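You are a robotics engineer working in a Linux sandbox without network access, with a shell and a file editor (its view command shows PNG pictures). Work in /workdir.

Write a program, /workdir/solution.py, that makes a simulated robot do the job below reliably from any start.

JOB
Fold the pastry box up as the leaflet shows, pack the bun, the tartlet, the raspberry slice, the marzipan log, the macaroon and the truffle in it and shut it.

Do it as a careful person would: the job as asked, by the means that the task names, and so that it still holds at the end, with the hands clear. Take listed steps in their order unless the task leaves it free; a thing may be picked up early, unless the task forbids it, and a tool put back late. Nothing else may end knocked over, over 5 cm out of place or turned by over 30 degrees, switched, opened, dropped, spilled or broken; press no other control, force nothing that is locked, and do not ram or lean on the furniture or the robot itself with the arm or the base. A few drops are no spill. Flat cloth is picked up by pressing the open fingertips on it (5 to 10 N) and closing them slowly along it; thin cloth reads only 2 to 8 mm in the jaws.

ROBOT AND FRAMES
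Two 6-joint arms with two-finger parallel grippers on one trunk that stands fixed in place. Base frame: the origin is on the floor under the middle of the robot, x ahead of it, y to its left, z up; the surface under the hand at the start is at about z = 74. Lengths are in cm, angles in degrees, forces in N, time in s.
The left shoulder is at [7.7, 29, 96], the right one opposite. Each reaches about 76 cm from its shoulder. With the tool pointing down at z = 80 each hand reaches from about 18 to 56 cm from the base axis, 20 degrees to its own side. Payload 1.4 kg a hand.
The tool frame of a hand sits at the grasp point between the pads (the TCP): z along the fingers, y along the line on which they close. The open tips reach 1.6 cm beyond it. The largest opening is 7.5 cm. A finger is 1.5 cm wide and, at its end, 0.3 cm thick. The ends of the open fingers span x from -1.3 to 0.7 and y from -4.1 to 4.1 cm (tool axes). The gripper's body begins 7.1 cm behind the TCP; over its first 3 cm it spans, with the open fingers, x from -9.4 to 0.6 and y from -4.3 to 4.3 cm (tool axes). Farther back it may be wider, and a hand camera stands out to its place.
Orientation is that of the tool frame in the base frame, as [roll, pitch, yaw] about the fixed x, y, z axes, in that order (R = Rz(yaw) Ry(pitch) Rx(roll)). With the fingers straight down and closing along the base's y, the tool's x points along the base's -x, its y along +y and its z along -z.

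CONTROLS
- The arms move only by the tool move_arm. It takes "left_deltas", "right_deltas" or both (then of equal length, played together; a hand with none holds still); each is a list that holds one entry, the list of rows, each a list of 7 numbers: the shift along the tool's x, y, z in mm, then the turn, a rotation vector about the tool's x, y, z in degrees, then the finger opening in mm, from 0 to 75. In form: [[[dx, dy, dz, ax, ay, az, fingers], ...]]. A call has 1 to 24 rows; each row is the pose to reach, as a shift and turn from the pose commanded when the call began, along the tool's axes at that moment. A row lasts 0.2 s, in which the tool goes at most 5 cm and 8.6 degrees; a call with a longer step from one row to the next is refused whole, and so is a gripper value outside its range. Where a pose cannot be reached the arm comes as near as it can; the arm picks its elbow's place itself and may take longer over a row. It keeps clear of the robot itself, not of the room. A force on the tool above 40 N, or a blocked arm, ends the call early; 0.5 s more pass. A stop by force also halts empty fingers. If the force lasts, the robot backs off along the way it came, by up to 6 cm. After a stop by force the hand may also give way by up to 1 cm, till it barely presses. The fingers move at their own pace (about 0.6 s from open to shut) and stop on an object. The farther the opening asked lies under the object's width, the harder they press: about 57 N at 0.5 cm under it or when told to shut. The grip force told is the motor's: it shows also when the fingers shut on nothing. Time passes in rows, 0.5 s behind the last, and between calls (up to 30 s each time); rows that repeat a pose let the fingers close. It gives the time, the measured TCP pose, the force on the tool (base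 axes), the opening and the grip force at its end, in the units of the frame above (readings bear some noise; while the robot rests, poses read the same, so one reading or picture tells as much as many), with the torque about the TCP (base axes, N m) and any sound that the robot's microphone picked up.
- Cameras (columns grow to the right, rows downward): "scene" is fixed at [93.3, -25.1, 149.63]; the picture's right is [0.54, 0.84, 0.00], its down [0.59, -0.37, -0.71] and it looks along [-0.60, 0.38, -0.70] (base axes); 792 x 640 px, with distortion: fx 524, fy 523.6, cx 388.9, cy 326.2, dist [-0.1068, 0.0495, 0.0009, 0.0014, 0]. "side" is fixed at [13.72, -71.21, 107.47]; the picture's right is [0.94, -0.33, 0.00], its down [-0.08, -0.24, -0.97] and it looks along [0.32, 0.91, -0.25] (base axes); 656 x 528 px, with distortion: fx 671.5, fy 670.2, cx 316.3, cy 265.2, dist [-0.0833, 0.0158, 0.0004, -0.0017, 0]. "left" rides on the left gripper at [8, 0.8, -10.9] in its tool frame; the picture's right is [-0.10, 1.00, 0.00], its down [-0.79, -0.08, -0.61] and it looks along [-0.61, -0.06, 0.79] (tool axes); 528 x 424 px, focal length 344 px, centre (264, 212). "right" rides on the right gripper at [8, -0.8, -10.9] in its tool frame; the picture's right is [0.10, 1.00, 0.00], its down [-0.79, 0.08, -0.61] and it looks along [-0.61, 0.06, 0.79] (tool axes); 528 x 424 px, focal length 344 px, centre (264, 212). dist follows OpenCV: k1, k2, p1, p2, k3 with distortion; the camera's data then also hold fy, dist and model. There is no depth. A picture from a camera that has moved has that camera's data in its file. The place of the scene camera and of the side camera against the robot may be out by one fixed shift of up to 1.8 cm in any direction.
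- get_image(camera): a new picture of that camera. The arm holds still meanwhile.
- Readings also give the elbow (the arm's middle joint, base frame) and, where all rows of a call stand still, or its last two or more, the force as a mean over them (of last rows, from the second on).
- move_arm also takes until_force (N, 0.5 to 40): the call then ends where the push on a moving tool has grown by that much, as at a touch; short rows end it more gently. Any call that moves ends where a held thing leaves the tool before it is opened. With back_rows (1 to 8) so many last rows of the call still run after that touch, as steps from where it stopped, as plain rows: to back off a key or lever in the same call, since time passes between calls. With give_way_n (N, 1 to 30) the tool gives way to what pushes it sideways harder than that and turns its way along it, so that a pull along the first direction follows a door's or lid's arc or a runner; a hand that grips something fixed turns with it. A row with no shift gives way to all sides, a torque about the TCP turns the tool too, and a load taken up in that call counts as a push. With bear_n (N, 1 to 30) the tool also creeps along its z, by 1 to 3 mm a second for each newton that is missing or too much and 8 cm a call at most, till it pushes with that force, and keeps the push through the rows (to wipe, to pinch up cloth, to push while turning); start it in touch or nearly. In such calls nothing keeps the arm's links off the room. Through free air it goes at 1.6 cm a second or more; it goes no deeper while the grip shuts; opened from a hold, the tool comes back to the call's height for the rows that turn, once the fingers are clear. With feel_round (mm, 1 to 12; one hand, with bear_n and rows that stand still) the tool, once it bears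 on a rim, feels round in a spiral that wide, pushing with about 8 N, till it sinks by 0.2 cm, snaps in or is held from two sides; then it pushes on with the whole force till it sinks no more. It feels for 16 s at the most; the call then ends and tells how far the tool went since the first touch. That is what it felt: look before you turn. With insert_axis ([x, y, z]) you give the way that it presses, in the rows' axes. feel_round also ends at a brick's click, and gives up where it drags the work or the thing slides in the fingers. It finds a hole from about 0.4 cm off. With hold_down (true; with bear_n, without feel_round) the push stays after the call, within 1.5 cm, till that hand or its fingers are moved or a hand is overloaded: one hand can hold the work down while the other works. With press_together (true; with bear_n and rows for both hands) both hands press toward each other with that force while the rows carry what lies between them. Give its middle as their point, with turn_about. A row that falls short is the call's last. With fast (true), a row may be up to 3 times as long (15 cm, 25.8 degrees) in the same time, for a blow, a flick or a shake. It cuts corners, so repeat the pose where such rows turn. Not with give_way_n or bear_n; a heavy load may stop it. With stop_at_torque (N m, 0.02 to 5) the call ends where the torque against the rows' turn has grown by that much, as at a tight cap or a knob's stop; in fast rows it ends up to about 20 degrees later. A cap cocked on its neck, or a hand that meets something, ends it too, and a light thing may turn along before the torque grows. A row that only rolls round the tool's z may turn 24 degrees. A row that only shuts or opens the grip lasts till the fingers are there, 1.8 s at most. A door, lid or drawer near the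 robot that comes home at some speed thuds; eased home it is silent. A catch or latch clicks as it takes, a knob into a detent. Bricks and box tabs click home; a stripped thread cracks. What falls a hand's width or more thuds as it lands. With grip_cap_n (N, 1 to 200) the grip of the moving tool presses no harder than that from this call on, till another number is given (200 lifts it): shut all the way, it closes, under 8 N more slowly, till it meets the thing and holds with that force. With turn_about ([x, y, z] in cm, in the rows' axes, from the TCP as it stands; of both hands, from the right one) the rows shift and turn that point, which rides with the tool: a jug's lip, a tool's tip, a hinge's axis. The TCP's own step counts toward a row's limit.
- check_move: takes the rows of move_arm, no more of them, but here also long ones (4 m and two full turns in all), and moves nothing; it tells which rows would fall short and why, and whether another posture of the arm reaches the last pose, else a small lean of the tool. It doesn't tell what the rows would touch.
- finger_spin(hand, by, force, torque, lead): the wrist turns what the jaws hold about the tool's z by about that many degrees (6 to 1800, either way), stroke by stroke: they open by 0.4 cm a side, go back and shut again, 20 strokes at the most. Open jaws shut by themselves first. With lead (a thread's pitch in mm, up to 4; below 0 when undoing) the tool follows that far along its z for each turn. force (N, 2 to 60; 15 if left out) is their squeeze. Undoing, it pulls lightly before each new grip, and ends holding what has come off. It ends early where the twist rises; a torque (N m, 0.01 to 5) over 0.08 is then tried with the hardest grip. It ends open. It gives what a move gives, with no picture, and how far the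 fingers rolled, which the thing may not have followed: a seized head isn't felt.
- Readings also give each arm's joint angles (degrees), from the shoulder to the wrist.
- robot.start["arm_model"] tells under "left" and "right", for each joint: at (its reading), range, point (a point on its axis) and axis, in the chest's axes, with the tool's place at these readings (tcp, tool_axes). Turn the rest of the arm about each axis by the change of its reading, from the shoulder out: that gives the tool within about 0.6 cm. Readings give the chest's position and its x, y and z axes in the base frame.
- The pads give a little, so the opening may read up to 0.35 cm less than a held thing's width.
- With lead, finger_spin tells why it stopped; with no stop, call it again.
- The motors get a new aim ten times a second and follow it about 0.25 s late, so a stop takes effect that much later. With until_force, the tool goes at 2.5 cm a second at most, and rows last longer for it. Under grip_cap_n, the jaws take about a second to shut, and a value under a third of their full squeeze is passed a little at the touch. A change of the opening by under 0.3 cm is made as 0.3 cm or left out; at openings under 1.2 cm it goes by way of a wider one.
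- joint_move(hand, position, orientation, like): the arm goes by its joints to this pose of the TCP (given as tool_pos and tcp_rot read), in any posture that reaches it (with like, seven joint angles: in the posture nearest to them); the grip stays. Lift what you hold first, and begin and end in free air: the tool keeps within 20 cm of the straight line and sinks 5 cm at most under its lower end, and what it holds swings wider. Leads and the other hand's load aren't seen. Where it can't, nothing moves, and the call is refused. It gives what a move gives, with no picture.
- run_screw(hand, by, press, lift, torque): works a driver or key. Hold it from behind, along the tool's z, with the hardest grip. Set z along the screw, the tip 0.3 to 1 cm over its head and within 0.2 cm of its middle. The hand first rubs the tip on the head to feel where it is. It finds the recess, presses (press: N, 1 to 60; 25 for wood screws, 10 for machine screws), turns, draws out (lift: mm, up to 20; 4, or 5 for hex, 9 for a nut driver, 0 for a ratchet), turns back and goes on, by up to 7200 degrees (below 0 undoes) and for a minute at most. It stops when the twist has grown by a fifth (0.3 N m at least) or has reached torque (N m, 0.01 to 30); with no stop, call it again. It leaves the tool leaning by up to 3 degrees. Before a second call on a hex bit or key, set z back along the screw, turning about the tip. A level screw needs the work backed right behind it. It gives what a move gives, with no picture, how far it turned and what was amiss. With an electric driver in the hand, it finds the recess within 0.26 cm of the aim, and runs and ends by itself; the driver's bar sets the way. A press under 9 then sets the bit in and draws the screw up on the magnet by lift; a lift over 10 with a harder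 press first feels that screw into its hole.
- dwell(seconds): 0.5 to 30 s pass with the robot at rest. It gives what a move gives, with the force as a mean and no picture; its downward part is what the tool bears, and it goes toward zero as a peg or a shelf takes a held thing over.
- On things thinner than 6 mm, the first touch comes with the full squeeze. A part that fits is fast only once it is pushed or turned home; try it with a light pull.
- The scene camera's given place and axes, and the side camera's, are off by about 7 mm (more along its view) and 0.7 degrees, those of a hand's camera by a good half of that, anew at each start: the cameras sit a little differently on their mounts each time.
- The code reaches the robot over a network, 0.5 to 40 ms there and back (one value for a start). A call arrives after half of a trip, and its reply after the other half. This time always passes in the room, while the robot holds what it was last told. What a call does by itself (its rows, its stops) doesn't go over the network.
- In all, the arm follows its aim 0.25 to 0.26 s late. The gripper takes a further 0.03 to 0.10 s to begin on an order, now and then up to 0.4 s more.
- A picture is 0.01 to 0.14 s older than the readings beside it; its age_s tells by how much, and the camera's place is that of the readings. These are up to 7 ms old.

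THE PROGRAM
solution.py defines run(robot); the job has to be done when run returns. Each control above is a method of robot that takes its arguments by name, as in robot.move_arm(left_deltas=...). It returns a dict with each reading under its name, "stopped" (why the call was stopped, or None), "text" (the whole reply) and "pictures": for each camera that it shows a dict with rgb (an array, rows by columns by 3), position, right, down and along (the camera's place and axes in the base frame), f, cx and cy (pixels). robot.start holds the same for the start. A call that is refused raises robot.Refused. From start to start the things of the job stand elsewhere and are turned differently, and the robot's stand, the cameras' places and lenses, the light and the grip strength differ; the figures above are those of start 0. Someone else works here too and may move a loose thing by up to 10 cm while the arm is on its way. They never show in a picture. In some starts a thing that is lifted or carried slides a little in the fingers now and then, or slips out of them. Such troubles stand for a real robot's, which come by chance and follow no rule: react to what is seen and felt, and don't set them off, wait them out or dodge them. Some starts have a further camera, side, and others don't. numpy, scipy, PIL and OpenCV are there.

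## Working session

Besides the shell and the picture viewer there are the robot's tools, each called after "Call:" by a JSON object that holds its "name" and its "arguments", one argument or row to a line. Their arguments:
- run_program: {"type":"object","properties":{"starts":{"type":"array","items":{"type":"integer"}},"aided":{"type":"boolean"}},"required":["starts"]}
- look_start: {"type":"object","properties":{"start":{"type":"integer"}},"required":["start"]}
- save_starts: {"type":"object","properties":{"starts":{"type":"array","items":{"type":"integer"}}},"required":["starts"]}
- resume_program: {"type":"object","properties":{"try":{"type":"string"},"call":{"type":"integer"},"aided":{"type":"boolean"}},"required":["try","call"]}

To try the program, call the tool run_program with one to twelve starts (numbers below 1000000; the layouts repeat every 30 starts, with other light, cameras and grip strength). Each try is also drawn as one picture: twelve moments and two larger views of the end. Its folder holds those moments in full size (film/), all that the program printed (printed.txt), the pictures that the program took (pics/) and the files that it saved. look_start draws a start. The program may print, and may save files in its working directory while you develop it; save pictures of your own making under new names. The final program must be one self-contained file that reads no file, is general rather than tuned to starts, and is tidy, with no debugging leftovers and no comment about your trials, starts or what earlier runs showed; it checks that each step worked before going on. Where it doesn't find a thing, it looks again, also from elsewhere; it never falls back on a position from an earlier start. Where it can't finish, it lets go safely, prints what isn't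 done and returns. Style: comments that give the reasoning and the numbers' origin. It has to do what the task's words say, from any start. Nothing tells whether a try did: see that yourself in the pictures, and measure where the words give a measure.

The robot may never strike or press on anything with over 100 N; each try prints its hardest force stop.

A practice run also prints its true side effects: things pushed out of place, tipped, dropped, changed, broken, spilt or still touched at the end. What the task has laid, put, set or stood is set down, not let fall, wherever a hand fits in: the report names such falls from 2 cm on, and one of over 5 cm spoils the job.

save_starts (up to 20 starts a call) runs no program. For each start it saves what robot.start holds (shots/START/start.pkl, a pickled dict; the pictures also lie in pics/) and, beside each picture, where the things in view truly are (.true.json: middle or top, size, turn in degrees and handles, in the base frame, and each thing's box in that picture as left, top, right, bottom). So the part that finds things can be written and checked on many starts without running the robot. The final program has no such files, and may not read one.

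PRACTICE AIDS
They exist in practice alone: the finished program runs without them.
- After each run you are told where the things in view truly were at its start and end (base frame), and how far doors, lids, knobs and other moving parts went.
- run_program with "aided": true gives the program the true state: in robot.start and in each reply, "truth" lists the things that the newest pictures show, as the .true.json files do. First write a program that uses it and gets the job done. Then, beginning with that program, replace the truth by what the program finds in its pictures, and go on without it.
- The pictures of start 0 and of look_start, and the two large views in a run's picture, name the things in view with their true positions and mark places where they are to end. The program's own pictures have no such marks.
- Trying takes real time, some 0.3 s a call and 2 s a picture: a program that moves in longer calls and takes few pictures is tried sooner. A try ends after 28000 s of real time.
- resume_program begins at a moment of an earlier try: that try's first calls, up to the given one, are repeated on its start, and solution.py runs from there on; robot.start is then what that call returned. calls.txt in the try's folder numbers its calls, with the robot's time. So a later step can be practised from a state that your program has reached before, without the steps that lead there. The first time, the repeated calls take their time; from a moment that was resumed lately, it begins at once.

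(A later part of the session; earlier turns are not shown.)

```bash
cd /workdir; ls -la . src dev runs | head -100; cat src/00_head.py src/10_arm.py
```

```text
.:
total 56
drwxr-xr-x  8 agent agent  4096 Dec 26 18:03 .
drwxr-xr-x 22 root  root   4096 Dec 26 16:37 ..
drwxr-xr-x  2 agent agent  4096 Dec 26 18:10 dev
-rw-r--r--  1 agent agent     0 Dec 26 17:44 out.txt
drwxr-xr-x  2 agent agent  4096 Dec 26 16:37 pics
drwxr-xr-x 22 agent agent  4096 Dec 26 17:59 runs
drwxr-xr-x 32 agent agent  4096 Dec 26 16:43 shots
-rw-r--r--  1 agent agent 16391 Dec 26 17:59 solution.py
drwxr-xr-x  2 agent agent  4096 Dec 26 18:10 src
drwxr-xr-x  3 agent agent  4096 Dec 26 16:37 start0

dev:
total 140
drwxr-xr-x 2 agent agent 4096 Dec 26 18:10 .
drwxr-xr-x 8 agent agent 4096 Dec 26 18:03 ..
-rw-r--r-- 1 agent agent  729 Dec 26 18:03 cal1.py
-rw-r--r-- 1 agent agent 1373 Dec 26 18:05 cal2.py
-rw-r--r-- 1 agent agent 1881 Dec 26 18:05 cal3.py
-rw-r--r-- 1 agent agent  647 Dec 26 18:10 draw.py
-rw-r--r-- 1 agent agent 2039 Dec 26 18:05 dv.py
-rw-r--r-- 1 agent agent 1069 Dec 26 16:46 e1.py
-rw-r--r-- 1 agent agent  323 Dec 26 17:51 e10.py
-rw-r--r-- 1 agent agent  979 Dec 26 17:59 e11.py
-rw-r--r-- 1 agent agent 1142 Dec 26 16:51 e2.py
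-rw-r--r-- 1 agent agent 1504 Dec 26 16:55 e3.py
-rw-r--r-- 1 agent agent 2412 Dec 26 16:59 e4.py
-rw-r--r-- 1 agent agent 1509 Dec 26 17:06 e5.py
-rw-r--r-- 1 agent agent 2526 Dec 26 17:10 e6.py
-rw-r--r-- 1 agent agent  278 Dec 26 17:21 e7.py
-rw-r--r-- 1 agent agent  427 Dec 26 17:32 e8.py
-rw-r--r-- 1 agent agent  568 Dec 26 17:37 e9.py
-rw-r--r-- 1 agent agent  799 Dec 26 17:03 fitk.py
-rw-r--r-- 1 agent agent 1401 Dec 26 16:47 kin0.py
-rw-r--r-- 1 agent agent 5216 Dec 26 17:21 lib0.py
-rw-r--r-- 1 agent agent 6161 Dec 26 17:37 lib1.py
-rw-r--r-- 1 agent agent 4035 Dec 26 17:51 lib2.py
-rw-r--r-- 1 agent agent  715 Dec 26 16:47 mont.py
-rw-r--r-- 1 agent agent  949 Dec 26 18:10 off.py
-rw-r--r-- 1 agent agent 1119 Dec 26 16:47 rect0.py
-rw-r--r-- 1 agent agent  890 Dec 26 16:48 rect1.py
-rw-r--r-- 1 agent agent  571 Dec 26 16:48 rect2.py
-rw-r--r-- 1 agent agent  744 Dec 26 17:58 stops.py
-rw-r--r-- 1 agent agent  667 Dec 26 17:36 top.py
-rw-r--r-- 1 agent agent 9265 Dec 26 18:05 vis0.py

runs:
total 88
drwxr-xr-x 22 agent agent 4096 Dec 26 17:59 .
drwxr-xr-x  8 agent agent 4096 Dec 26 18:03 ..
drwxr-xr-x  4 agent agent 4096 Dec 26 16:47 003_start0
drwxr-xr-x  4 agent agent 4096 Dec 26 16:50 004_start18
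drwxr-xr-x  4 agent agent 4096 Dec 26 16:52 005_start18
drwxr-xr-x  4 agent agent 4096 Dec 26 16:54 006_start18
drwxr-xr-x  4 agent agent 4096 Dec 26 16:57 007_start18
drwxr-xr-x  4 agent agent 4096 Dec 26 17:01 008_start18
drwxr-xr-x  4 agent agent 4096 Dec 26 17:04 009_start22
drwxr-xr-x  4 agent agent 4096 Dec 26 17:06 010_start22
drwxr-xr-x  4 agent agent 4096 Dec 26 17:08 011_start22
drwxr-xr-x  4 agent agent 4096 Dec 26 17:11 012_start18
drwxr-xr-x  4 agent agent 4096 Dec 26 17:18 013_start10
drwxr-xr-x  4 agent agent 4096 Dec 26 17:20 014_start10
drwxr-xr-x  4 agent agent 4096 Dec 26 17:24 015_start10
drwxr-xr-x  4 agent agent 4096 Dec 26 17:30 016_start10
drwxr-xr-x  4 agent agent 4096 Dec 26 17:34 017_start10
drwxr-xr-x  4 agent agent 4096 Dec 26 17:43 018_start16
drwxr-xr-x  4 agent agent 4096 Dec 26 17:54 019_start13
drwxr-xr-x  4 agent agent 4096 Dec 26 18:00 020_start13
drwxr-xr-x  4 agent agent 4096 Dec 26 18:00 020_start25
drwxr-xr-x  4 agent agent 4096 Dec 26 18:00 020_start26

src:
total 44
drwxr-xr-x 2 agent agent  4096 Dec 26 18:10 .
drwxr-xr-x 8 agent agent  4096 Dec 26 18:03 ..
-rw-r--r-- 1 agent agent  1945 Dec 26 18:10 00_head.py
-rw-r--r-- 1 agent agent  8287 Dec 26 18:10 10_arm.py
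-rw-r--r-- 1 agent agent  6228 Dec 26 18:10 20_model.py
-rw-r--r-- 1 agent agent 11349 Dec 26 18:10 30_vision.py
"""Fold the pastry box, pack six pastries in it and shut it.

Units are cm, degrees, N and N m.  A hand's pose is that of the point midway between the ends of its
fingertips, in the base frame, as corrected by the calibration that the program makes at its start.
"""
from collections import namedtuple

import cv2
import numpy as np
from scipy.ndimage import distance_transform_edt
from scipy.sparse import coo_matrix
from scipy.sparse.csgraph import dijkstra
from scipy.spatial.transform import Rotation

TABLE = 74.0                      # the task's figure; the calibration takes up what it is out by
X, Y, UP = np.eye(3)
DOWN = np.diag([-1.0, 1.0, -1.0])  # the tool's axes with the fingers straight down


class Trouble(Exception):
    """A step went wrong in a way that another attempt may mend."""


class GiveUp(Exception):
    """The job can't be finished."""


def unit(v):
    v = np.asarray(v, float)
    return v / np.linalg.norm(v)


def turn(axis, degrees):
    return cv2.Rodrigues(np.radians(degrees) * np.asarray(axis, float))[0]


def turn_vector(R):
    return Rotation.from_matrix(R).as_rotvec(degrees=True)


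def yaw_turns(degrees):
    """Turns about the vertical, for an array of angles."""
    c, s = np.cos(np.radians(degrees)), np.sin(np.radians(degrees))
    o = np.zeros_like(c)
    return np.stack([c, -s, o, s, c, o, o, o, o + 1], -1).reshape(np.shape(c) + (3, 3))


def sin(degrees):
    return np.sin(np.radians(degrees))


def cos(degrees):
    return np.cos(np.radians(degrees))


def wrap(degrees):
    return (degrees + 180) % 360 - 180


def grid(*axes):
    """All combinations of the given values, one to a row."""
    return np.stack(np.meshgrid(*axes, indexing="ij"), -1).reshape(-1, len(axes))


def pointing_down(closing):
    """The tool's axes with the fingers straight down, closing along the given level direction."""
    y = unit(closing)
    return np.column_stack([np.cross(y, -UP), y, -UP])


# ---------------------------------------------------------------------------------------- the arms

# Link sizes are those of the robot's arm model.  The arm is a turret, three parallel pitch joints
# and a two-joint wrist; the fingertips lie 4.4 cm off the last joint's axis.
UPPER_ARM, FOREARM, WRIST_DROP = 26.4, np.array([24.5, 0, 6.0]), 7.4
WRIST_TO_TIP = np.array([4.4, 0, 18.23])
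TCP_TO_TIP = np.array([0, 0, 1.6])
STRETCH = 51.3                                         # shoulder to pitch joint, just short of straight
STIFFNESS = np.array([80, 80, 80, 10, 10, 10.0])       # N m/rad: joint lag against the force read

# The left hand's camera in the tool frame (from the tips); the right one is its mirror image.
CAMERA_PLACE = np.array([8.01, 0.79, -12.54])
CAMERA_AXES = np.array([[-.0975, .9952, 0], [-.7869, -.077, -.6122], [-.6093, -.0598, .7907]]).T

# What the calibration seeks, and how large each part is apt to be: six joint offsets, a shift of
# the arm's foot, and a shift and a turn of the camera on its mount.
CALIBRATION_SPREAD = np.array([.5, .7, .7, 3, 2, 4, 1.5, 1.5, .8, .4, .4, .4, .4, .4, .4])

# A pose to reach with an opening in cm, and the force (acting at a point) and moment that the hand
# is to exert there.
Step = namedtuple("Step", "tip R opening force at moment", defaults=(None, None, None))


def chain(foot, q):
    """Tip pose, joint axes and points on them, for the joint angles q."""
    R = turn(UP, q[0])
    p = foot + R @ (2 * X)
    axes, points = [UP], [foot]
    for angle, link in zip(q[1:4], (UPPER_ARM * UP, FOREARM, -WRIST_DROP * UP)):
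        axes.append(R[:, 1])
        points.append(p)
        R = R @ turn(Y, angle)
        p = p + R @ link
    axes.append(R[:, 0])
    R = R @ turn(X, q[4])
    axes.append(R[:, 2])
    R = R @ turn(UP, q[5]) @ DOWN
    return p + R @ WRIST_TO_TIP, R, np.array(axes), np.array(points + [p, p])


def solve_chain(foot, tip, R):
    """Joint angles for tip poses (arrays of them, too) and the stretch that they ask of the arm."""
    w = tip - R @ WRIST_TO_TIP - foot
    turret = np.degrees(np.arctan2(w[..., 1], w[..., 0]))
    M = yaw_turns(-turret) @ R @ DOWN
    pitch = np.degrees(np.arctan2(M[..., 0, 2], M[..., 2, 2]))
    sway = np.degrees(np.arcsin(np.clip(-M[..., 1, 2], -1, 1)))
    spin = np.degrees(np.arctan2(M[..., 1, 0], M[..., 1, 1]))
    out = np.hypot(w[..., 0], w[..., 1]) - 2 + WRIST_DROP * sin(pitch)
    up = w[..., 2] + WRIST_DROP * cos(pitch)
    stretch, fore = np.hypot(out, up), np.linalg.norm(FOREARM)
    bend = np.arccos(np.clip((stretch ** 2 - UPPER_ARM ** 2 - fore ** 2) / (2 * UPPER_ARM * fore), -1, 1))
    shoulder = np.degrees(np.arctan2(out, up) - np.arctan2(fore * np.sin(bend), UPPER_ARM + fore * np.cos(bend)))
    elbow = np.degrees(bend - np.arctan2(FOREARM[0], FOREARM[2]))
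    return np.stack([turret, shoulder, elbow, pitch - shoulder - elbow, sway, spin], -1), stretch


class Arm:
    """One arm: its readings, its calibration and the pose that it was last told."""

    def __init__(self, side, start):
        self.side = side
        sign = 1 if side == "left" else -1
        self.foot = np.array([6, 30 * sign, 95.99])
        self.camera_place = CAMERA_PLACE * [1, sign, 1]
        self.camera_axes = CAMERA_AXES * np.outer([1, sign, 1], [sign, 1, 1])
        self.calibration = np.zeros(15)
        self.read(start)
        self.aim = self.read_pose
        self.aim_opening = min(self.opening, 7.5)

    def read(self, reply):
        get = lambda name: reply[f"{self.side}_{name}"]
        R = Rotation.from_euler("xyz", get("tcp_rot"), degrees=True).as_matrix()
        self.read_pose = np.array(get("tool_pos")), R
        self.joints = solve_chain(self.foot, self.read_pose[0] + R @ TCP_TO_TIP, R)[0]
        self.opening, self.grip, self.force = get("opening"), get("grasp_force"), np.array(get("force"))

    def pose(self, joints=None, calibration=None):
        c = self.calibration if calibration is None else calibration
        return chain(self.foot + c[6:9], (self.joints if joints is None else joints) + c[:6])[:2]

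    def camera(self, joints=None, calibration=None):
        c = self.calibration if calibration is None else calibration
        tip, R = self.pose(joints, c)
        return tip + R @ (self.camera_place + c[9:12]), R @ turn(c[12:], 1) @ self.camera_axes

    def joints_for(self, tip, R):
        q, stretch = solve_chain(self.foot + self.calibration[6:9], tip, R)
        return q - self.calibration[:6], stretch

    def margin(self, tip, R):
        """How far poses lie within the arm's range, in degrees (1 cm of stretch counts as 4)."""
        q, stretch = self.joints_for(tip, R)
        return np.min([4 * (STRETCH - stretch), -2 - q[..., 3], 178 + q[..., 3], 85 - q[..., 2],
                       88 - abs(q[..., 4]), 118 - abs(q[..., 5])], axis=0)

    def command(self, step):
        """The TCP pose to ask for.  The joints are springs, so a force is had by aiming each joint
        beyond its place by the torque that the force needs there."""
        q = self.joints_for(step.tip, step.R)[0]
        if step.force is not None:
            _, _, axes, points = chain(self.foot + self.calibration[6:9], q + self.calibration[:6])
            at = step.tip if step.at is None else step.at
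            torque = np.cross(axes, at - points) @ step.force / 100
            if step.moment is not None:
                torque = torque + axes @ step.moment
            q = q + np.degrees(torque / STIFFNESS)
        tip, R = chain(self.foot, q)[:2]
        return tip - R @ TCP_TO_TIP, R

    def rows(self, steps, pace):
        """Steps cut into rows; a pace of 1 is just under the limit of 5 cm and 8.6 degrees a row."""
        (p0, R0), rows = self.aim, []
        for step in steps:
            p, R = self.command(step)
            change = turn_vector(R0.T @ R)
            count = int(max(np.linalg.norm(p - p0) / 4.7, np.linalg.norm(change) / 8.2) / pace) + 1
            rows += [(p0 + (p - p0) * k / count, R0 @ turn(change, k / count), step.opening)
                     for k in range(1, count + 1)]
            p0, R0 = p, R
        return rows


class Body:
    """Both arms, and the calls that move them."""

    def __init__(self, robot):
        self.robot = robot
        self.left, self.right = Arm("left", robot.start), Arm("right", robot.start)
        self.heard = ""

    def take(self, reply):
        self.left.read(reply)
        self.right.read(reply)
        self.heard += reply["text"]
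        return reply

    def move(self, arm, steps, pace=0.7, **options):
        """Runs one arm through the steps.  A stop or a pose out of reach is Trouble."""
        rows = arm.rows(steps, pace)
        for first in range(0, len(rows), 24):
            part, (p0, R0) = rows[first:first + 24], arm.aim
            deltas = [[*map(float, 10 * R0.T @ (p - p0)), *map(float, turn_vector(R0.T @ R)),
                       float(np.clip(10 * opening, 0, 75))] for p, R, opening in part]
            reply = self.take(self.robot.move_arm(**{arm.side + "_deltas": [deltas]}, **options))
            arm.aim, arm.aim_opening = part[-1][:2], part[-1][2]
            short = "out of reach" in reply["text"]
            if reply["stopped"] or short:
                arm.aim = arm.read_pose
                raise Trouble(reply["stopped"] or f"the {arm.side} hand fell short of a pose")

    def wait(self, seconds):
        self.take(self.robot.dwell(seconds=seconds))

    def travel(self, arm, goal, height=11.0, **options):
        """To a pose by way of a safe height over the table.  The wrist joints go straight to their
        new angles, so that the last one unwinds the way that it can."""
        (tip, R), level = arm.pose(), TABLE + height
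        over = lambda p: np.array([p[0], p[1], max(p[2], level)])
        q0, q1 = arm.joints_for(over(tip), R)[0], arm.joints_for(over(goal.tip), goal.R)[0]
        count = int(max(np.abs(q1 - q0).max() / 5.5, np.linalg.norm(goal.tip - tip) / 3.5)) + 1
        steps = [Step(over(tip), R, arm.aim_opening)]
        for share in np.arange(1, count + 1) / count:
            p, R = arm.pose(q0 + (q1 - q0) * share)
            steps.append(Step(over(p), R, goal.opening))
        self.move(arm, steps + [goal], pace=1, **options)
```

```bash
cd /workdir; cat src/20_model.py src/30_vision.py; cat dev/off.py dev/draw.py dev/dv.py dev/mont.py
```

```text
# ----------------------------------------------------------------------------------------- the box

# The blank as measured in the hand cameras' pictures.  Its frame lies in the middle of the base,
# halfway through the 0.3 cm card, with y toward the lid.
HALF_CARD = 0.15
Panel = namedtuple("Panel", "parent crease outward outline")


def mirrored(points):
    return [(-x, y) for x, y in points[::-1]]


def symmetric(*points):
    return list(points) + mirrored(points)


PANELS = {
    "base": Panel(None, (0, 0), (0, 1), symmetric((9.15, -8.15), (9.15, 8.15))),
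    "front wall": Panel("base", (0, -8.15), (0, -1), symmetric((9.27, -12.96), (9.27, -8.15))),
    "wall top": Panel("front wall", (0, -12.96), (0, -1), symmetric((8.85, -13.64), (8.85, -12.96))),
    "inner wall": Panel("wall top", (0, -13.64), (0, -1), symmetric((8.6, -18.33), (8.85, -13.64))),
    "back wall": Panel("base", (0, 8.15), (0, 1), symmetric((9.15, 8.15), (9.15, 12.95))),
    "lid": Panel("back wall", (0, 12.95), (0, 1), symmetric((8.67, 12.95), (8.67, 28.3))),
    "lid flap": Panel("lid", (0, 28.3), (0, 1), symmetric((8.15, 28.3), (7.07, 32.27))),
}
for _name, _sign, _flip in (("right", 1, list), ("left", -1, mirrored)):
    PANELS[_name + " side"] = Panel("base", (9.15 * _sign, 0), (_sign, 0), _flip(
        [(9.15, -7.82), (13.95, -7.82), (13.95, 7.82), (9.15, 7.82)]))
    PANELS[_name + " front ear"] = Panel(_name + " side", (11.6 * _sign, -7.82), (0, -1), _flip(
        [(9.45, -7.82), (9.45, -13.82), (12.8, -13.82), (13.77, -11.8), (13.77, -7.82)]))
    PANELS[_name + " back ear"] = Panel(_name + " side", (11.6 * _sign, 7.82), (0, 1), _flip(
        [(13.77, 7.82), (13.77, 11.3), (12.8, 13.32), (9.45, 13.32), (9.45, 7.82)]))
    PANELS[_name + " lid wing"] = Panel("lid", (8.67 * _sign, 21.9), (_sign, 0), _flip(
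        [(8.67, 13.6), (9.5, 13.75), (10.4, 14.5), (11.65, 15.95), (12.63, 17.9), (12.63, 25.95), (8.67, 27.65)]))
NAMES = list(PANELS)
CUT, CREASE, SLOT = range(3)


def crease_of(name):
    """A point on a panel's crease, the direction into the panel and the axis that folds it up."""
    point, outward = (np.array([*v, 0.0]) for v in PANELS[name][1:3])
    return point, outward, np.cross(outward, UP)


def placements(angles):
    """Each panel's turn and shift from where it lies in the flat blank."""
    placed = {"base": (np.eye(3), np.zeros(3))}
    for name in NAMES[1:]:
        point, _, axis = crease_of(name)
        R, (parent_R, parent_t) = turn(axis, angles[name]), placed[PANELS[name].parent]
        placed[name] = parent_R @ R, parent_t + parent_R @ (point - R @ point)
    return tuple(np.array([placed[name][k] for name in NAMES]) for k in (0, 1))


def make_marks(spacing=0.6):
    """Points along all that shows as a line: cut edges, creases and the two slots."""
    def on_crease(name, q):
        point, outward, axis = (v[:2] for v in crease_of(name))
        along = np.array(PANELS[name].outline) @ axis
        return abs((q - point) @ outward) < 1e-6 and along.min() <= q @ axis <= along.max()

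    lines = [(0, SLOT, (x - 1.6, -7.53), (x + 1.6, -7.53)) for x in (-5, 5)]
    for index, (name, panel) in enumerate(PANELS.items()):
        for a, b in zip(panel.outline, panel.outline[1:] + panel.outline[:1]):
            middle = np.add(a, b) / 2
            if panel.parent and on_crease(name, middle):
                if name not in ("wall top", "inner wall"):    # these two blur into one broad line
                    lines.append((index, CREASE, a, b))
            elif not any(PANELS[other].parent == name and on_crease(other, middle) for other in NAMES):
                lines.append((index, CUT, a, b))
    rows = []
    for index, kind, a, b in lines:
        a, b = np.array([*a, 0.0]), np.array([*b, 0.0])
        count = int(np.linalg.norm(b - a) / spacing)
        rows += [[index, kind, *(a + (b - a) * (k + 0.5) / count), *unit(b - a)] for k in range(count)]
    rows = np.array(rows)
    return rows[:, 0].astype(int), rows[:, 1].astype(int), rows[:, 2:5], rows[:, 5:8]


def half_planes(outline):
    corners = np.array(outline)
    sides = np.roll(corners, -1, 0) - corners
    normals = np.c_[sides[:, 1], -sides[:, 0]] / np.linalg.norm(sides, axis=1)[:, None]
    return normals, (normals * corners).sum(1)


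MARK_PANEL, MARK_KIND, MARK_POINT, MARK_ALONG = make_marks()
BOUNDS = [half_planes(panel.outline) for panel in PANELS.values()]


def ray_hits(eye, points, turns, shifts):
    """At what share of the way from the eye to each point each panel is met (inf where it isn't)."""
    shares = np.full((len(NAMES), len(points)), np.inf)
    for index, (normals, limits) in enumerate(BOUNDS):
        start, ways = (eye - shifts[index]) @ turns[index], (points - eye) @ turns[index]
        share = -start[2] / np.where(abs(ways[:, 2]) < 1e-9, 1e-9, ways[:, 2])
        inside = ((start[:2] + share[:, None] * ways[:, :2]) @ normals.T - limits).max(1) < 0.05
        shares[index] = np.where(inside & (share > 0), share, np.inf)
    return shares


class Box:
    """Where the box is believed to be (x, y, yaw) and how far each crease is folded."""

    def __init__(self, place, angles=None):
        self.place = np.array(place, float)
        self.angles = dict(angles or dict.fromkeys(NAMES, 0.0))

    def copy(self):
        return Box(self.place, self.angles)

    @property
    def R(self):
        return turn(UP, self.place[2])

    @property
    def origin(self):
        return np.array([*self.place[:2], TABLE + HALF_CARD])

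    def point(self, local):
        return self.origin + np.asarray(local, float) @ self.R.T

    def step(self, step):
        """A step given in the box's frame, in the base frame."""
        turned = lambda v: None if v is None else self.R @ v
        return Step(self.point(step.tip), self.R @ step.R, step.opening, turned(step.force),
                    None if step.at is None else self.point(step.at), turned(step.moment))

    def marks(self, points=MARK_POINT, panels=MARK_PANEL):
        """Points of the flat blank, where the folds have taken them (in the box's frame)."""
        turns, shifts = placements(self.angles)
        return np.einsum("nij,nj->ni", turns[panels], points) + shifts[panels]


# ---------------------------------------------------------------------------------- seeing the box

OUTLINE, FAINT, BUSY = range(3)      # how a mark shows: card against table, a crease, card on card
Marks = namedtuple("Marks", "points panels normals looks scale outward")
Fit = namedtuple("Fit", "box eye axes information support count")


def sample(image, pixels):
    pixels = pixels.astype(np.float32)
    return cv2.remap(image, pixels[..., 0], pixels[..., 1], cv2.INTER_LINEAR, borderValue=0)


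class View:
    """A picture with its camera, and the three maps that the box is found by."""

    def __init__(self, picture, arm=None):
        self.picture, self.rgb = picture, picture["rgb"]
        self.free = np.ones(self.rgb.shape[:2], np.float32)
        if arm:
            self.eye, self.axes = arm.camera()
            self.joints = arm.joints
            self.mask_hand(arm)
        else:
            self.eye = np.array(picture["position"], float)
            u, _, vt = np.linalg.svd(np.array([picture[k] for k in ("right", "down", "along")], float).T)
            self.axes = u @ vt                            # the given axes are rounded
        image = self.rgb.astype(np.float32) + 4
        smooth = cv2.GaussianBlur(image, (0, 0), 0.9)
        # log(red / blue) ignores light and shade; card stands about 0.27 above the table in it.
        self.tan = np.log(smooth[..., 0] / smooth[..., 2])
        self.light = np.log(cv2.GaussianBlur(image.mean(2), (0, 0), 0.6))
        # The flutes in a cut edge show as dark dashes, which make the picture busy there.
        slopes = cv2.Sobel(self.light, -1, 1, 0) ** 2 + cv2.Sobel(self.light, -1, 0, 1) ** 2
        self.busy = np.sqrt(cv2.GaussianBlur(slopes, (0, 0), 1.3)) / 8

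    def mask_hand(self, arm):
        """Leaves out the hand's own fingers (wedges, 3 cm thick at the root) and its body."""
        mask = np.zeros(self.free.shape, np.uint8)
        mask[int(0.77 * len(mask)):] = 1
        tip, R = arm.pose()
        for sign in (1, -1):
            finger = np.array([(.7, 0, 0), (-.6, 0, 0), (.7, .3, 0), (-.6, .3, 0), (.7, 0, -8.6), (.7, 2.8, -8.6),
                               (.7, 2.8, -6.9), (-9.4, 0, -6.9), (-9.4, 2.8, -6.9)])
            finger[:, 1] = sign * (finger[:, 1] + arm.opening / 2)
            cv2.fillConvexPoly(mask, cv2.convexHull(np.int32(self.project(tip + finger @ R.T))), 1)
        self.free = 1 - cv2.dilate(mask, np.ones((17, 17), np.uint8)).astype(np.float32)

    def pixels(self, Q):
        """Pixels of points given in the camera's own axes."""
        depth, p = np.maximum(Q[..., 2], 1e-3), self.picture
        x, y = Q[..., 0] / depth, Q[..., 1] / depth
        if "dist" in p:
            k1, k2, p1, p2, k3 = p["dist"]
            r2 = np.minimum(x * x + y * y, 1.3)           # the polynomial holds only within the picture
            gain = 1 + r2 * (k1 + r2 * (k2 + r2 * k3))
            x, y = x * gain + 2 * p1 * x * y + p2 * (r2 + 2 * x * x), y * gain + p1 * (r2 + 2 * y * y) + 2 * p2 * x * y
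        return np.stack([p["f"] * x + p["cx"] - 0.5, p.get("fy", p["f"]) * y + p["cy"] - 0.5], -1)

    def project(self, points):
        return self.pixels((points - self.eye) @ self.axes)


def visible_marks(view, box, eye, axes):
    """The box's marks that this camera sees, and what each should look like from there."""
    eye, axes = (eye - box.origin) @ box.R, box.R.T @ axes
    turns, shifts = placements(box.angles)
    R, P = turns[MARK_PANEL], box.marks()
    along, normal = np.einsum("nij,nj->ni", R, MARK_ALONG), R[:, :, 2]
    outward = np.cross(along, normal)
    project = lambda points: view.pixels((points - eye) @ axes)
    uv, distance = project(P), np.linalg.norm(P - eye, axis=1)
    scale = view.picture["f"] / distance                                   # pixels to the cm
    run = project(P + 0.1 * along) - uv
    length = np.linalg.norm(run, axis=1) + 1e-9
    normals = np.c_[run[:, 1], -run[:, 0]] / length[:, None]
    across = ((project(P + 0.1 * outward) - uv) * normals).sum(1)
    normals *= np.where(across < 0, -1, 1)[:, None]
    facing = np.sign(((eye - P) * normal).sum(1))

    hits = ray_hits(eye, P + normal * (facing * HALF_CARD)[:, None], turns, shifts)
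    hits[MARK_PANEL, np.arange(len(P))] = np.inf
    seen = (hits.min(0) > 1 - 0.45 / distance) & (length > 0.03 * scale) & (sample(view.free, uv[None])[0] > 0.9)
    flat = np.array([abs(box.angles[name]) < 12 for name in NAMES])[MARK_PANEL]
    seen &= (MARK_KIND != CREASE) | (flat & (facing > 0) & (abs(across) > 0.04 * scale))

    # An edge is an outline where a ray passing just outside it meets no other panel.
    beside = np.cross(along, P - eye)
    beside *= (np.sign((beside * outward).sum(1)) / np.linalg.norm(beside, axis=1))[:, None]
    alone = np.isinf(ray_hits(eye, P + 0.6 * beside, turns, shifts).min(0))
    looks = np.where(MARK_KIND == CUT, np.where(alone, OUTLINE, BUSY), np.where(MARK_KIND == CREASE, FAINT, BUSY))
    outer_face = np.sign(((project(P + 0.1 * normal) - uv) * normals).sum(1))
    lift = HALF_CARD * np.where(looks == OUTLINE, outer_face, np.where(MARK_KIND == CUT, 0, facing))
    points = MARK_POINT + np.outer(lift, UP)
    return Marks(*(a[seen] for a in (points, MARK_PANEL, normals, looks, scale, beside)))


def line_evidence(view, uv, marks, reach):
    """How much each pixel within reach along each mark's normal looks like that mark, 0 to 1."""
    pad = 9
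    offsets = np.arange(-reach - pad, reach + pad + 1)
    line = uv[:, None] + offsets[None, :, None] * marks.normals[:, None]
    sideways = (0.12 * marks.scale[:, None] * np.c_[-marks.normals[:, 1], marks.normals[:, 0]])[:, None]
    strip = lambda image: sum(sample(image, line + k * sideways) for k in range(-2, 3)) / 5
    at = lambda a, k: a[:, pad + k:a.shape[1] - pad + k]

    tan, busy, light = strip(view.tan), strip(view.busy), cv2.blur(strip(view.light), (3, 1))
    step = (at(tan, -2) + at(tan, -1) / 2 - at(tan, 1) / 2 - at(tan, 2)) / 1.5
    width = np.clip(np.round(0.4 * marks.scale), 2, 7).astype(int)[:, None]      # half a crease's width
    columns = np.arange(pad, len(offsets) - pad)[None]
    dip = np.minimum(*(np.take_along_axis(light, columns + s * width, 1) for s in (1, -1))) - at(light, 0)
    dashes = at(busy, 0) - np.minimum(at(busy, -5), at(busy, 5)) / 2
    # Each is scaled by about half of what a true line gives; a dip over 0.2 is a slot, not a crease.
    strength = np.choose(marks.looks[:, None], [step / 0.15, np.where(dip < 0.2, dip / 0.06, 0), dashes / 0.045])
    strength = (np.maximum(strength, 0) ** 2).astype(np.float32)
    peak = cv2.dilate(strength, np.ones((1, 7), np.uint8))
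    free = cv2.erode(strip(view.free), np.ones((1, 7), np.uint8))
    return strength ** 2 / ((1 + peak) * (peak + 1e-6)) * (at(free, 0) > 0.95)


def nearest_line(evidence, blur):
    """The offset of the line within about `blur` pixels of each mark, and the trust in it."""
    offsets = np.arange(evidence.shape[1]) - evidence.shape[1] // 2
    weights = evidence * np.exp(-0.5 * (offsets / blur) ** 2)
    total = weights.sum(1)
    return (weights * offsets).sum(1) / (total + 1e-9), total / (total + 0.35 + 0.02 * blur)


def fit_box(view, box, loose=(), play=(0.12, 0.3), blurs=(7, 5, 3.5, 2.5, 2, 1.5, 1.5), roam=2.0):
    """Draws the box's marks onto the lines in a picture.  It varies the box's place (by about
    `roam` cm), the loose creases and, by `play` (cm, degrees), the camera."""
    spread = np.r_[[roam, roam, 3 * roam], np.repeat(play, 3), np.full(len(loose), 15.0)]
    pivot = view.eye + 16 * view.axes[:, 2]               # about the fingertips

    def varied(x):
        other = Box(box.place + x[:3], box.angles)
        other.angles.update({name: box.angles[name] + change for name, change in zip(loose, x[9:])})
        R = turn(x[6:9], 1)
        return other, pivot + x[3:6] + R @ (view.eye - pivot), R @ view.axes

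    def pixels(x):
        other, eye, axes = varied(x)
        return view.pixels((other.point(other.marks(marks.points, marks.panels)) - eye) @ axes)

    x = np.zeros(len(spread))
    for blur in blurs:
        marks = visible_marks(view, *varied(x))
        if len(marks.points) < 20:
            return Fit(box, view.eye, view.axes, None, 0.0, 0)
        uv = pixels(x)
        offsets, trust = nearest_line(line_evidence(view, uv, marks, int(3 * blur) + 1), blur)
        J = np.array([((pixels(x + 0.01 * e) - uv) * marks.normals).sum(1) / 0.01 for e in np.eye(len(x))]).T
        weights = trust * np.array([1, 0.5, 0.4])[marks.looks] / (2 * blur ** 2)
        information = J.T @ (J * weights[:, None])
        x = x + np.linalg.solve(information + np.diag(spread ** -2), J.T @ (weights * offsets) - x / spread ** 2)
    return Fit(*varied(x), information, float((trust > 0.4).mean()), len(trust))


def score_box(view, box, eye, axes, blur=1.8):
    """Marks that find their line count for a guess and those that don't against it."""
    marks = visible_marks(view, box, eye, axes)
    if not len(marks.points):
        return 0.0
    uv = view.pixels((box.point(box.marks(marks.points, marks.panels)) - eye) @ axes)
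    return float((nearest_line(line_evidence(view, uv, marks, 5), blur)[1] - 0.3).sum())


def search_box(view, box, span, swing, pitch, keep=3):
    """The likeliest places within span (cm) and swing (degrees), on a grid of that pitch: those where
    card colour lies inside the box's outline and table colour outside it."""
    overhead = View.__new__(View)
    overhead.__dict__.update(picture={"f": 100.0, "cx": 200, "cy": 200}, free=np.ones((400, 400), np.float32))
    eye = view.eye if swing < 90 else box.origin + 100 * UP
    along = unit(box.point(7 * Y) - eye)
    right = unit(np.cross(along, X + Y / 3))
    marks = visible_marks(overhead, box, eye, np.column_stack([right, np.cross(along, right), along]))
    chosen = np.flatnonzero(marks.looks == OUTLINE)[::max(1, int(1.5 * pitch))]
    P, out = box.marks(marks.points, marks.panels)[chosen], marks.outward[chosen] * 0.9 * pitch
    shifts = grid(*[np.arange(-span, span + 0.01, pitch)] * 2, [0.0]).astype(np.float32)
    yaws, scores = box.place[2] + np.arange(-swing, swing + 0.01, 3 * pitch), []
    for yaw in yaws:
        inner, outer = (view.project((box.origin + (P + s * out) @ turn(UP, yaw).T).astype(np.float32) + shifts[:, None])
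                        for s in (-1, 1))
        step = sample(view.tan, inner) - sample(view.tan, outer)
        shade = sample(view.light, inner) - sample(view.light, outer)
        like = np.exp(-((step - 0.28) / 0.14) ** 2) * (shade > -0.9) * (shade < 0.25)
        scores.append(((like - 0.25) * sample(view.free, inner) * sample(view.free, outer)).sum(1))
    scores, places = np.array(scores), []
    for _ in range(keep):
        i, k = np.unravel_index(scores.argmax(), scores.shape)
        places.append([*(box.place[:2] + shifts[k, :2]), yaws[i]])
        scores[np.ix_(abs(wrap(yaws - yaws[i])) < 8 * pitch, abs(shifts - shifts[k]).max(1) < 2.5 * pitch)] = -np.inf
    return places


def find_box(view, box, span, swing, pitch, **options):
    """The best fit from the likeliest places."""
    fits = [fit_box(view, Box(place, box.angles), **options) for place in search_box(view, box, span, swing, pitch)]
    return max(fits, key=lambda fit: fit.count * (fit.support - 0.5))


# offline: real modules + helpers
import sys,glob,json,pickle,time,os
exec(''.join(open(f).read() for f in sorted(glob.glob('/workdir/src/*.py'))))
np.set_printoptions(precision=2, suppress=True, linewidth=170)
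if os.path.exists('/tmp/m.png'): os.remove('/tmp/m.png')
def start(s): return pickle.load(open(f'/workdir/shots/{s}/start.pkl','rb'))
def truths(s):
    T={}
    for f in glob.glob(f'/workdir/shots/{s}/pics/*.true.json'):
        for t in json.load(open(f))['things']: T[t['name']]=t
    return T
def tile(ims,cols,f=1.,name='/tmp/m.png'):
    H=max(i.shape[0] for i in ims); W=max(i.shape[1] for i in ims); ims=[np.pad(i,((0,H-i.shape[0]),(0,W-i.shape[1]),(0,0))) for i in ims]
    ims=[cv2.resize(i,None,fx=f,fy=f,interpolation=cv2.INTER_AREA) for i in ims]; ims+=[ims[0]*0]*(-len(ims)%cols)
    cv2.imwrite(name,np.vstack([np.hstack(ims[i:i+cols]) for i in range(0,len(ims),cols)])[...,::-1])
exec(open('/workdir/dev/draw.py').read())
def draw(view,fit,text=''):
    im=view.rgb.copy(); im[(cv2.morphologyEx(view.free,cv2.MORPH_GRADIENT,np.ones((2,2)))>0)]=(255,255,0)
    m=visible_marks(view,fit.box,fit.eye,fit.axes)
    if len(m.points):
        uv=view.pixels((fit.box.point(fit.box.marks(m.points,m.panels))-fit.eye)@fit.axes); w=nearest_line(line_evidence(view,uv,m,5),1.5)[1]
        for (u,v),k,t in zip(uv,m.looks,w): cv2.circle(im,(int(u*8+4),int(v*8+4)),9,[(0,200,0),(0,120,255),(0,255,255)][k] if t>.4 else (255,0,0),-1,8,3)
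    for c,t in(((0,0,0),3),((255,255,255),1)): cv2.putText(im,f'{text} {fit.support:.2f} {fit.count}',(4,im.shape[0]-8),0,.5,c,t)
    return im
# helpers for offline work
import sys,glob,json,cv2
exec(open('/workdir/dev/lib0.py').read().replace("_out=open('out.txt','w')","_out=sys.stdout"))
import builtins,os; print=builtins.print
if os.path.exists("/tmp/m.png"): os.remove("/tmp/m.png")
def project(pc,P):
    M=np.array([pc['right'],pc['down'],pc['along']],float)
    Q=(P-np.array(pc['position']))@M.T
    x=Q[...,0]/Q[...,2];y=Q[...,1]/Q[...,2]
    if 'dist' in pc:
        k1,k2,p1,p2,k3=pc['dist'];r2=x*x+y*y;f=1+k1*r2+k2*r2*r2+k3*r2**3
        x,y=x*f+2*p1*x*y+p2*(r2+2*x*x),y*f+p1*(r2+2*y*y)+2*p2*x*y
    return np.stack([pc['f']*x+pc['cx'],pc.get('fy',pc['f'])*y+pc['cy']],-1)
def rect(pc,c,yaw,S=12,z=74.3,X=(-18,18),Y=(-23,37),img=None):
    xs=np.arange(X[0],X[1],1/S);ys=np.arange(Y[1],Y[0],-1/S)
    g=np.stack([*np.meshgrid(xs,ys),np.zeros((len(ys),len(xs)))],-1)@rz(yaw).T+[c[0],c[1],z]
    uv=project(pc,g).astype(np.float32)
    return cv2.remap(pc['rgb'] if img is None else img,uv[...,0],uv[...,1],cv2.INTER_LINEAR)
def shots(run,cam='left'):
    L=pickle.load(open(glob.glob(f'/workdir/runs/{run}*/log.pkl')[0],'rb')); out=[]; last=None; prev=None
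    for tag,r,cmd in L:
        if 'left_tool_pos' in r: prev,last=last,r
        if cam in (r.get('pictures') or {}): out.append((r['pictures'][cam],last,r,prev))
    return out
def scatter(x,y,c=None,title='',W=310,H=260,yr=None):
    im=np.full((H,W,3),255,np.uint8); x=np.array(x,float); y=np.array(y,float)
    lo,hi=yr or (y.min()-.1,y.max()+.1); X=lambda v:int(10+(v-x.min())/(np.ptp(x)+1e-9)*(W-20)); Y=lambda v:int(H-10-(v-lo)/(hi-lo)*(H-30))
    st=10**np.floor(np.log10((hi-lo)/2))
    for g in np.arange(np.ceil(lo/st),hi/st)*st: cv2.line(im,(0,Y(g)),(W,Y(g)),(220,220,220)); cv2.putText(im,'%g'%round(g,3),(0,Y(g)),0,.35,(0,0,0))
    for k in range(len(x)): cv2.circle(im,(X(x[k]),Y(y[k])),3,(0,0,0) if c is None else ((255,0,0) if c[k]>0 else (0,0,255)),-1)
    cv2.putText(im,f'{title} x {x.min():.1f}..{x.max():.1f}',(30,12),0,.45,(0,100,0)); cv2.rectangle(im,(0,0),(W-1,H-1),(0,0,0)); return im
import sys
from PIL import Image, ImageDraw
def mont(files,out,cols=3,scale=1.0):
    ims=[Image.open(f).convert('RGB') for f in files]
    w=int(max(i.width for i in ims)*scale); h=int(max(i.height for i in ims)*scale)
    W=Image.new('RGB',(w*min(cols,len(ims)),h*((len(ims)+cols-1)//cols)))
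    for k,(i,f) in enumerate(zip(ims,files)):
        s=min(w/i.width,h/i.height); i=i.resize((int(i.width*s),int(i.height*s)),Image.LANCZOS)
        d=ImageDraw.Draw(i); d.rectangle((0,0,110,12),fill=(0,0,0)); d.text((2,0),f.split('/')[-1][:-4],fill=(255,255,0))
        W.paste(i,((k%cols)*w,(k//cols)*h))
    W.save(out)
if __name__=='__main__':
    mont(sys.argv[3:],'/tmp/m.png',int(sys.argv[1]),float(sys.argv[2]))
```

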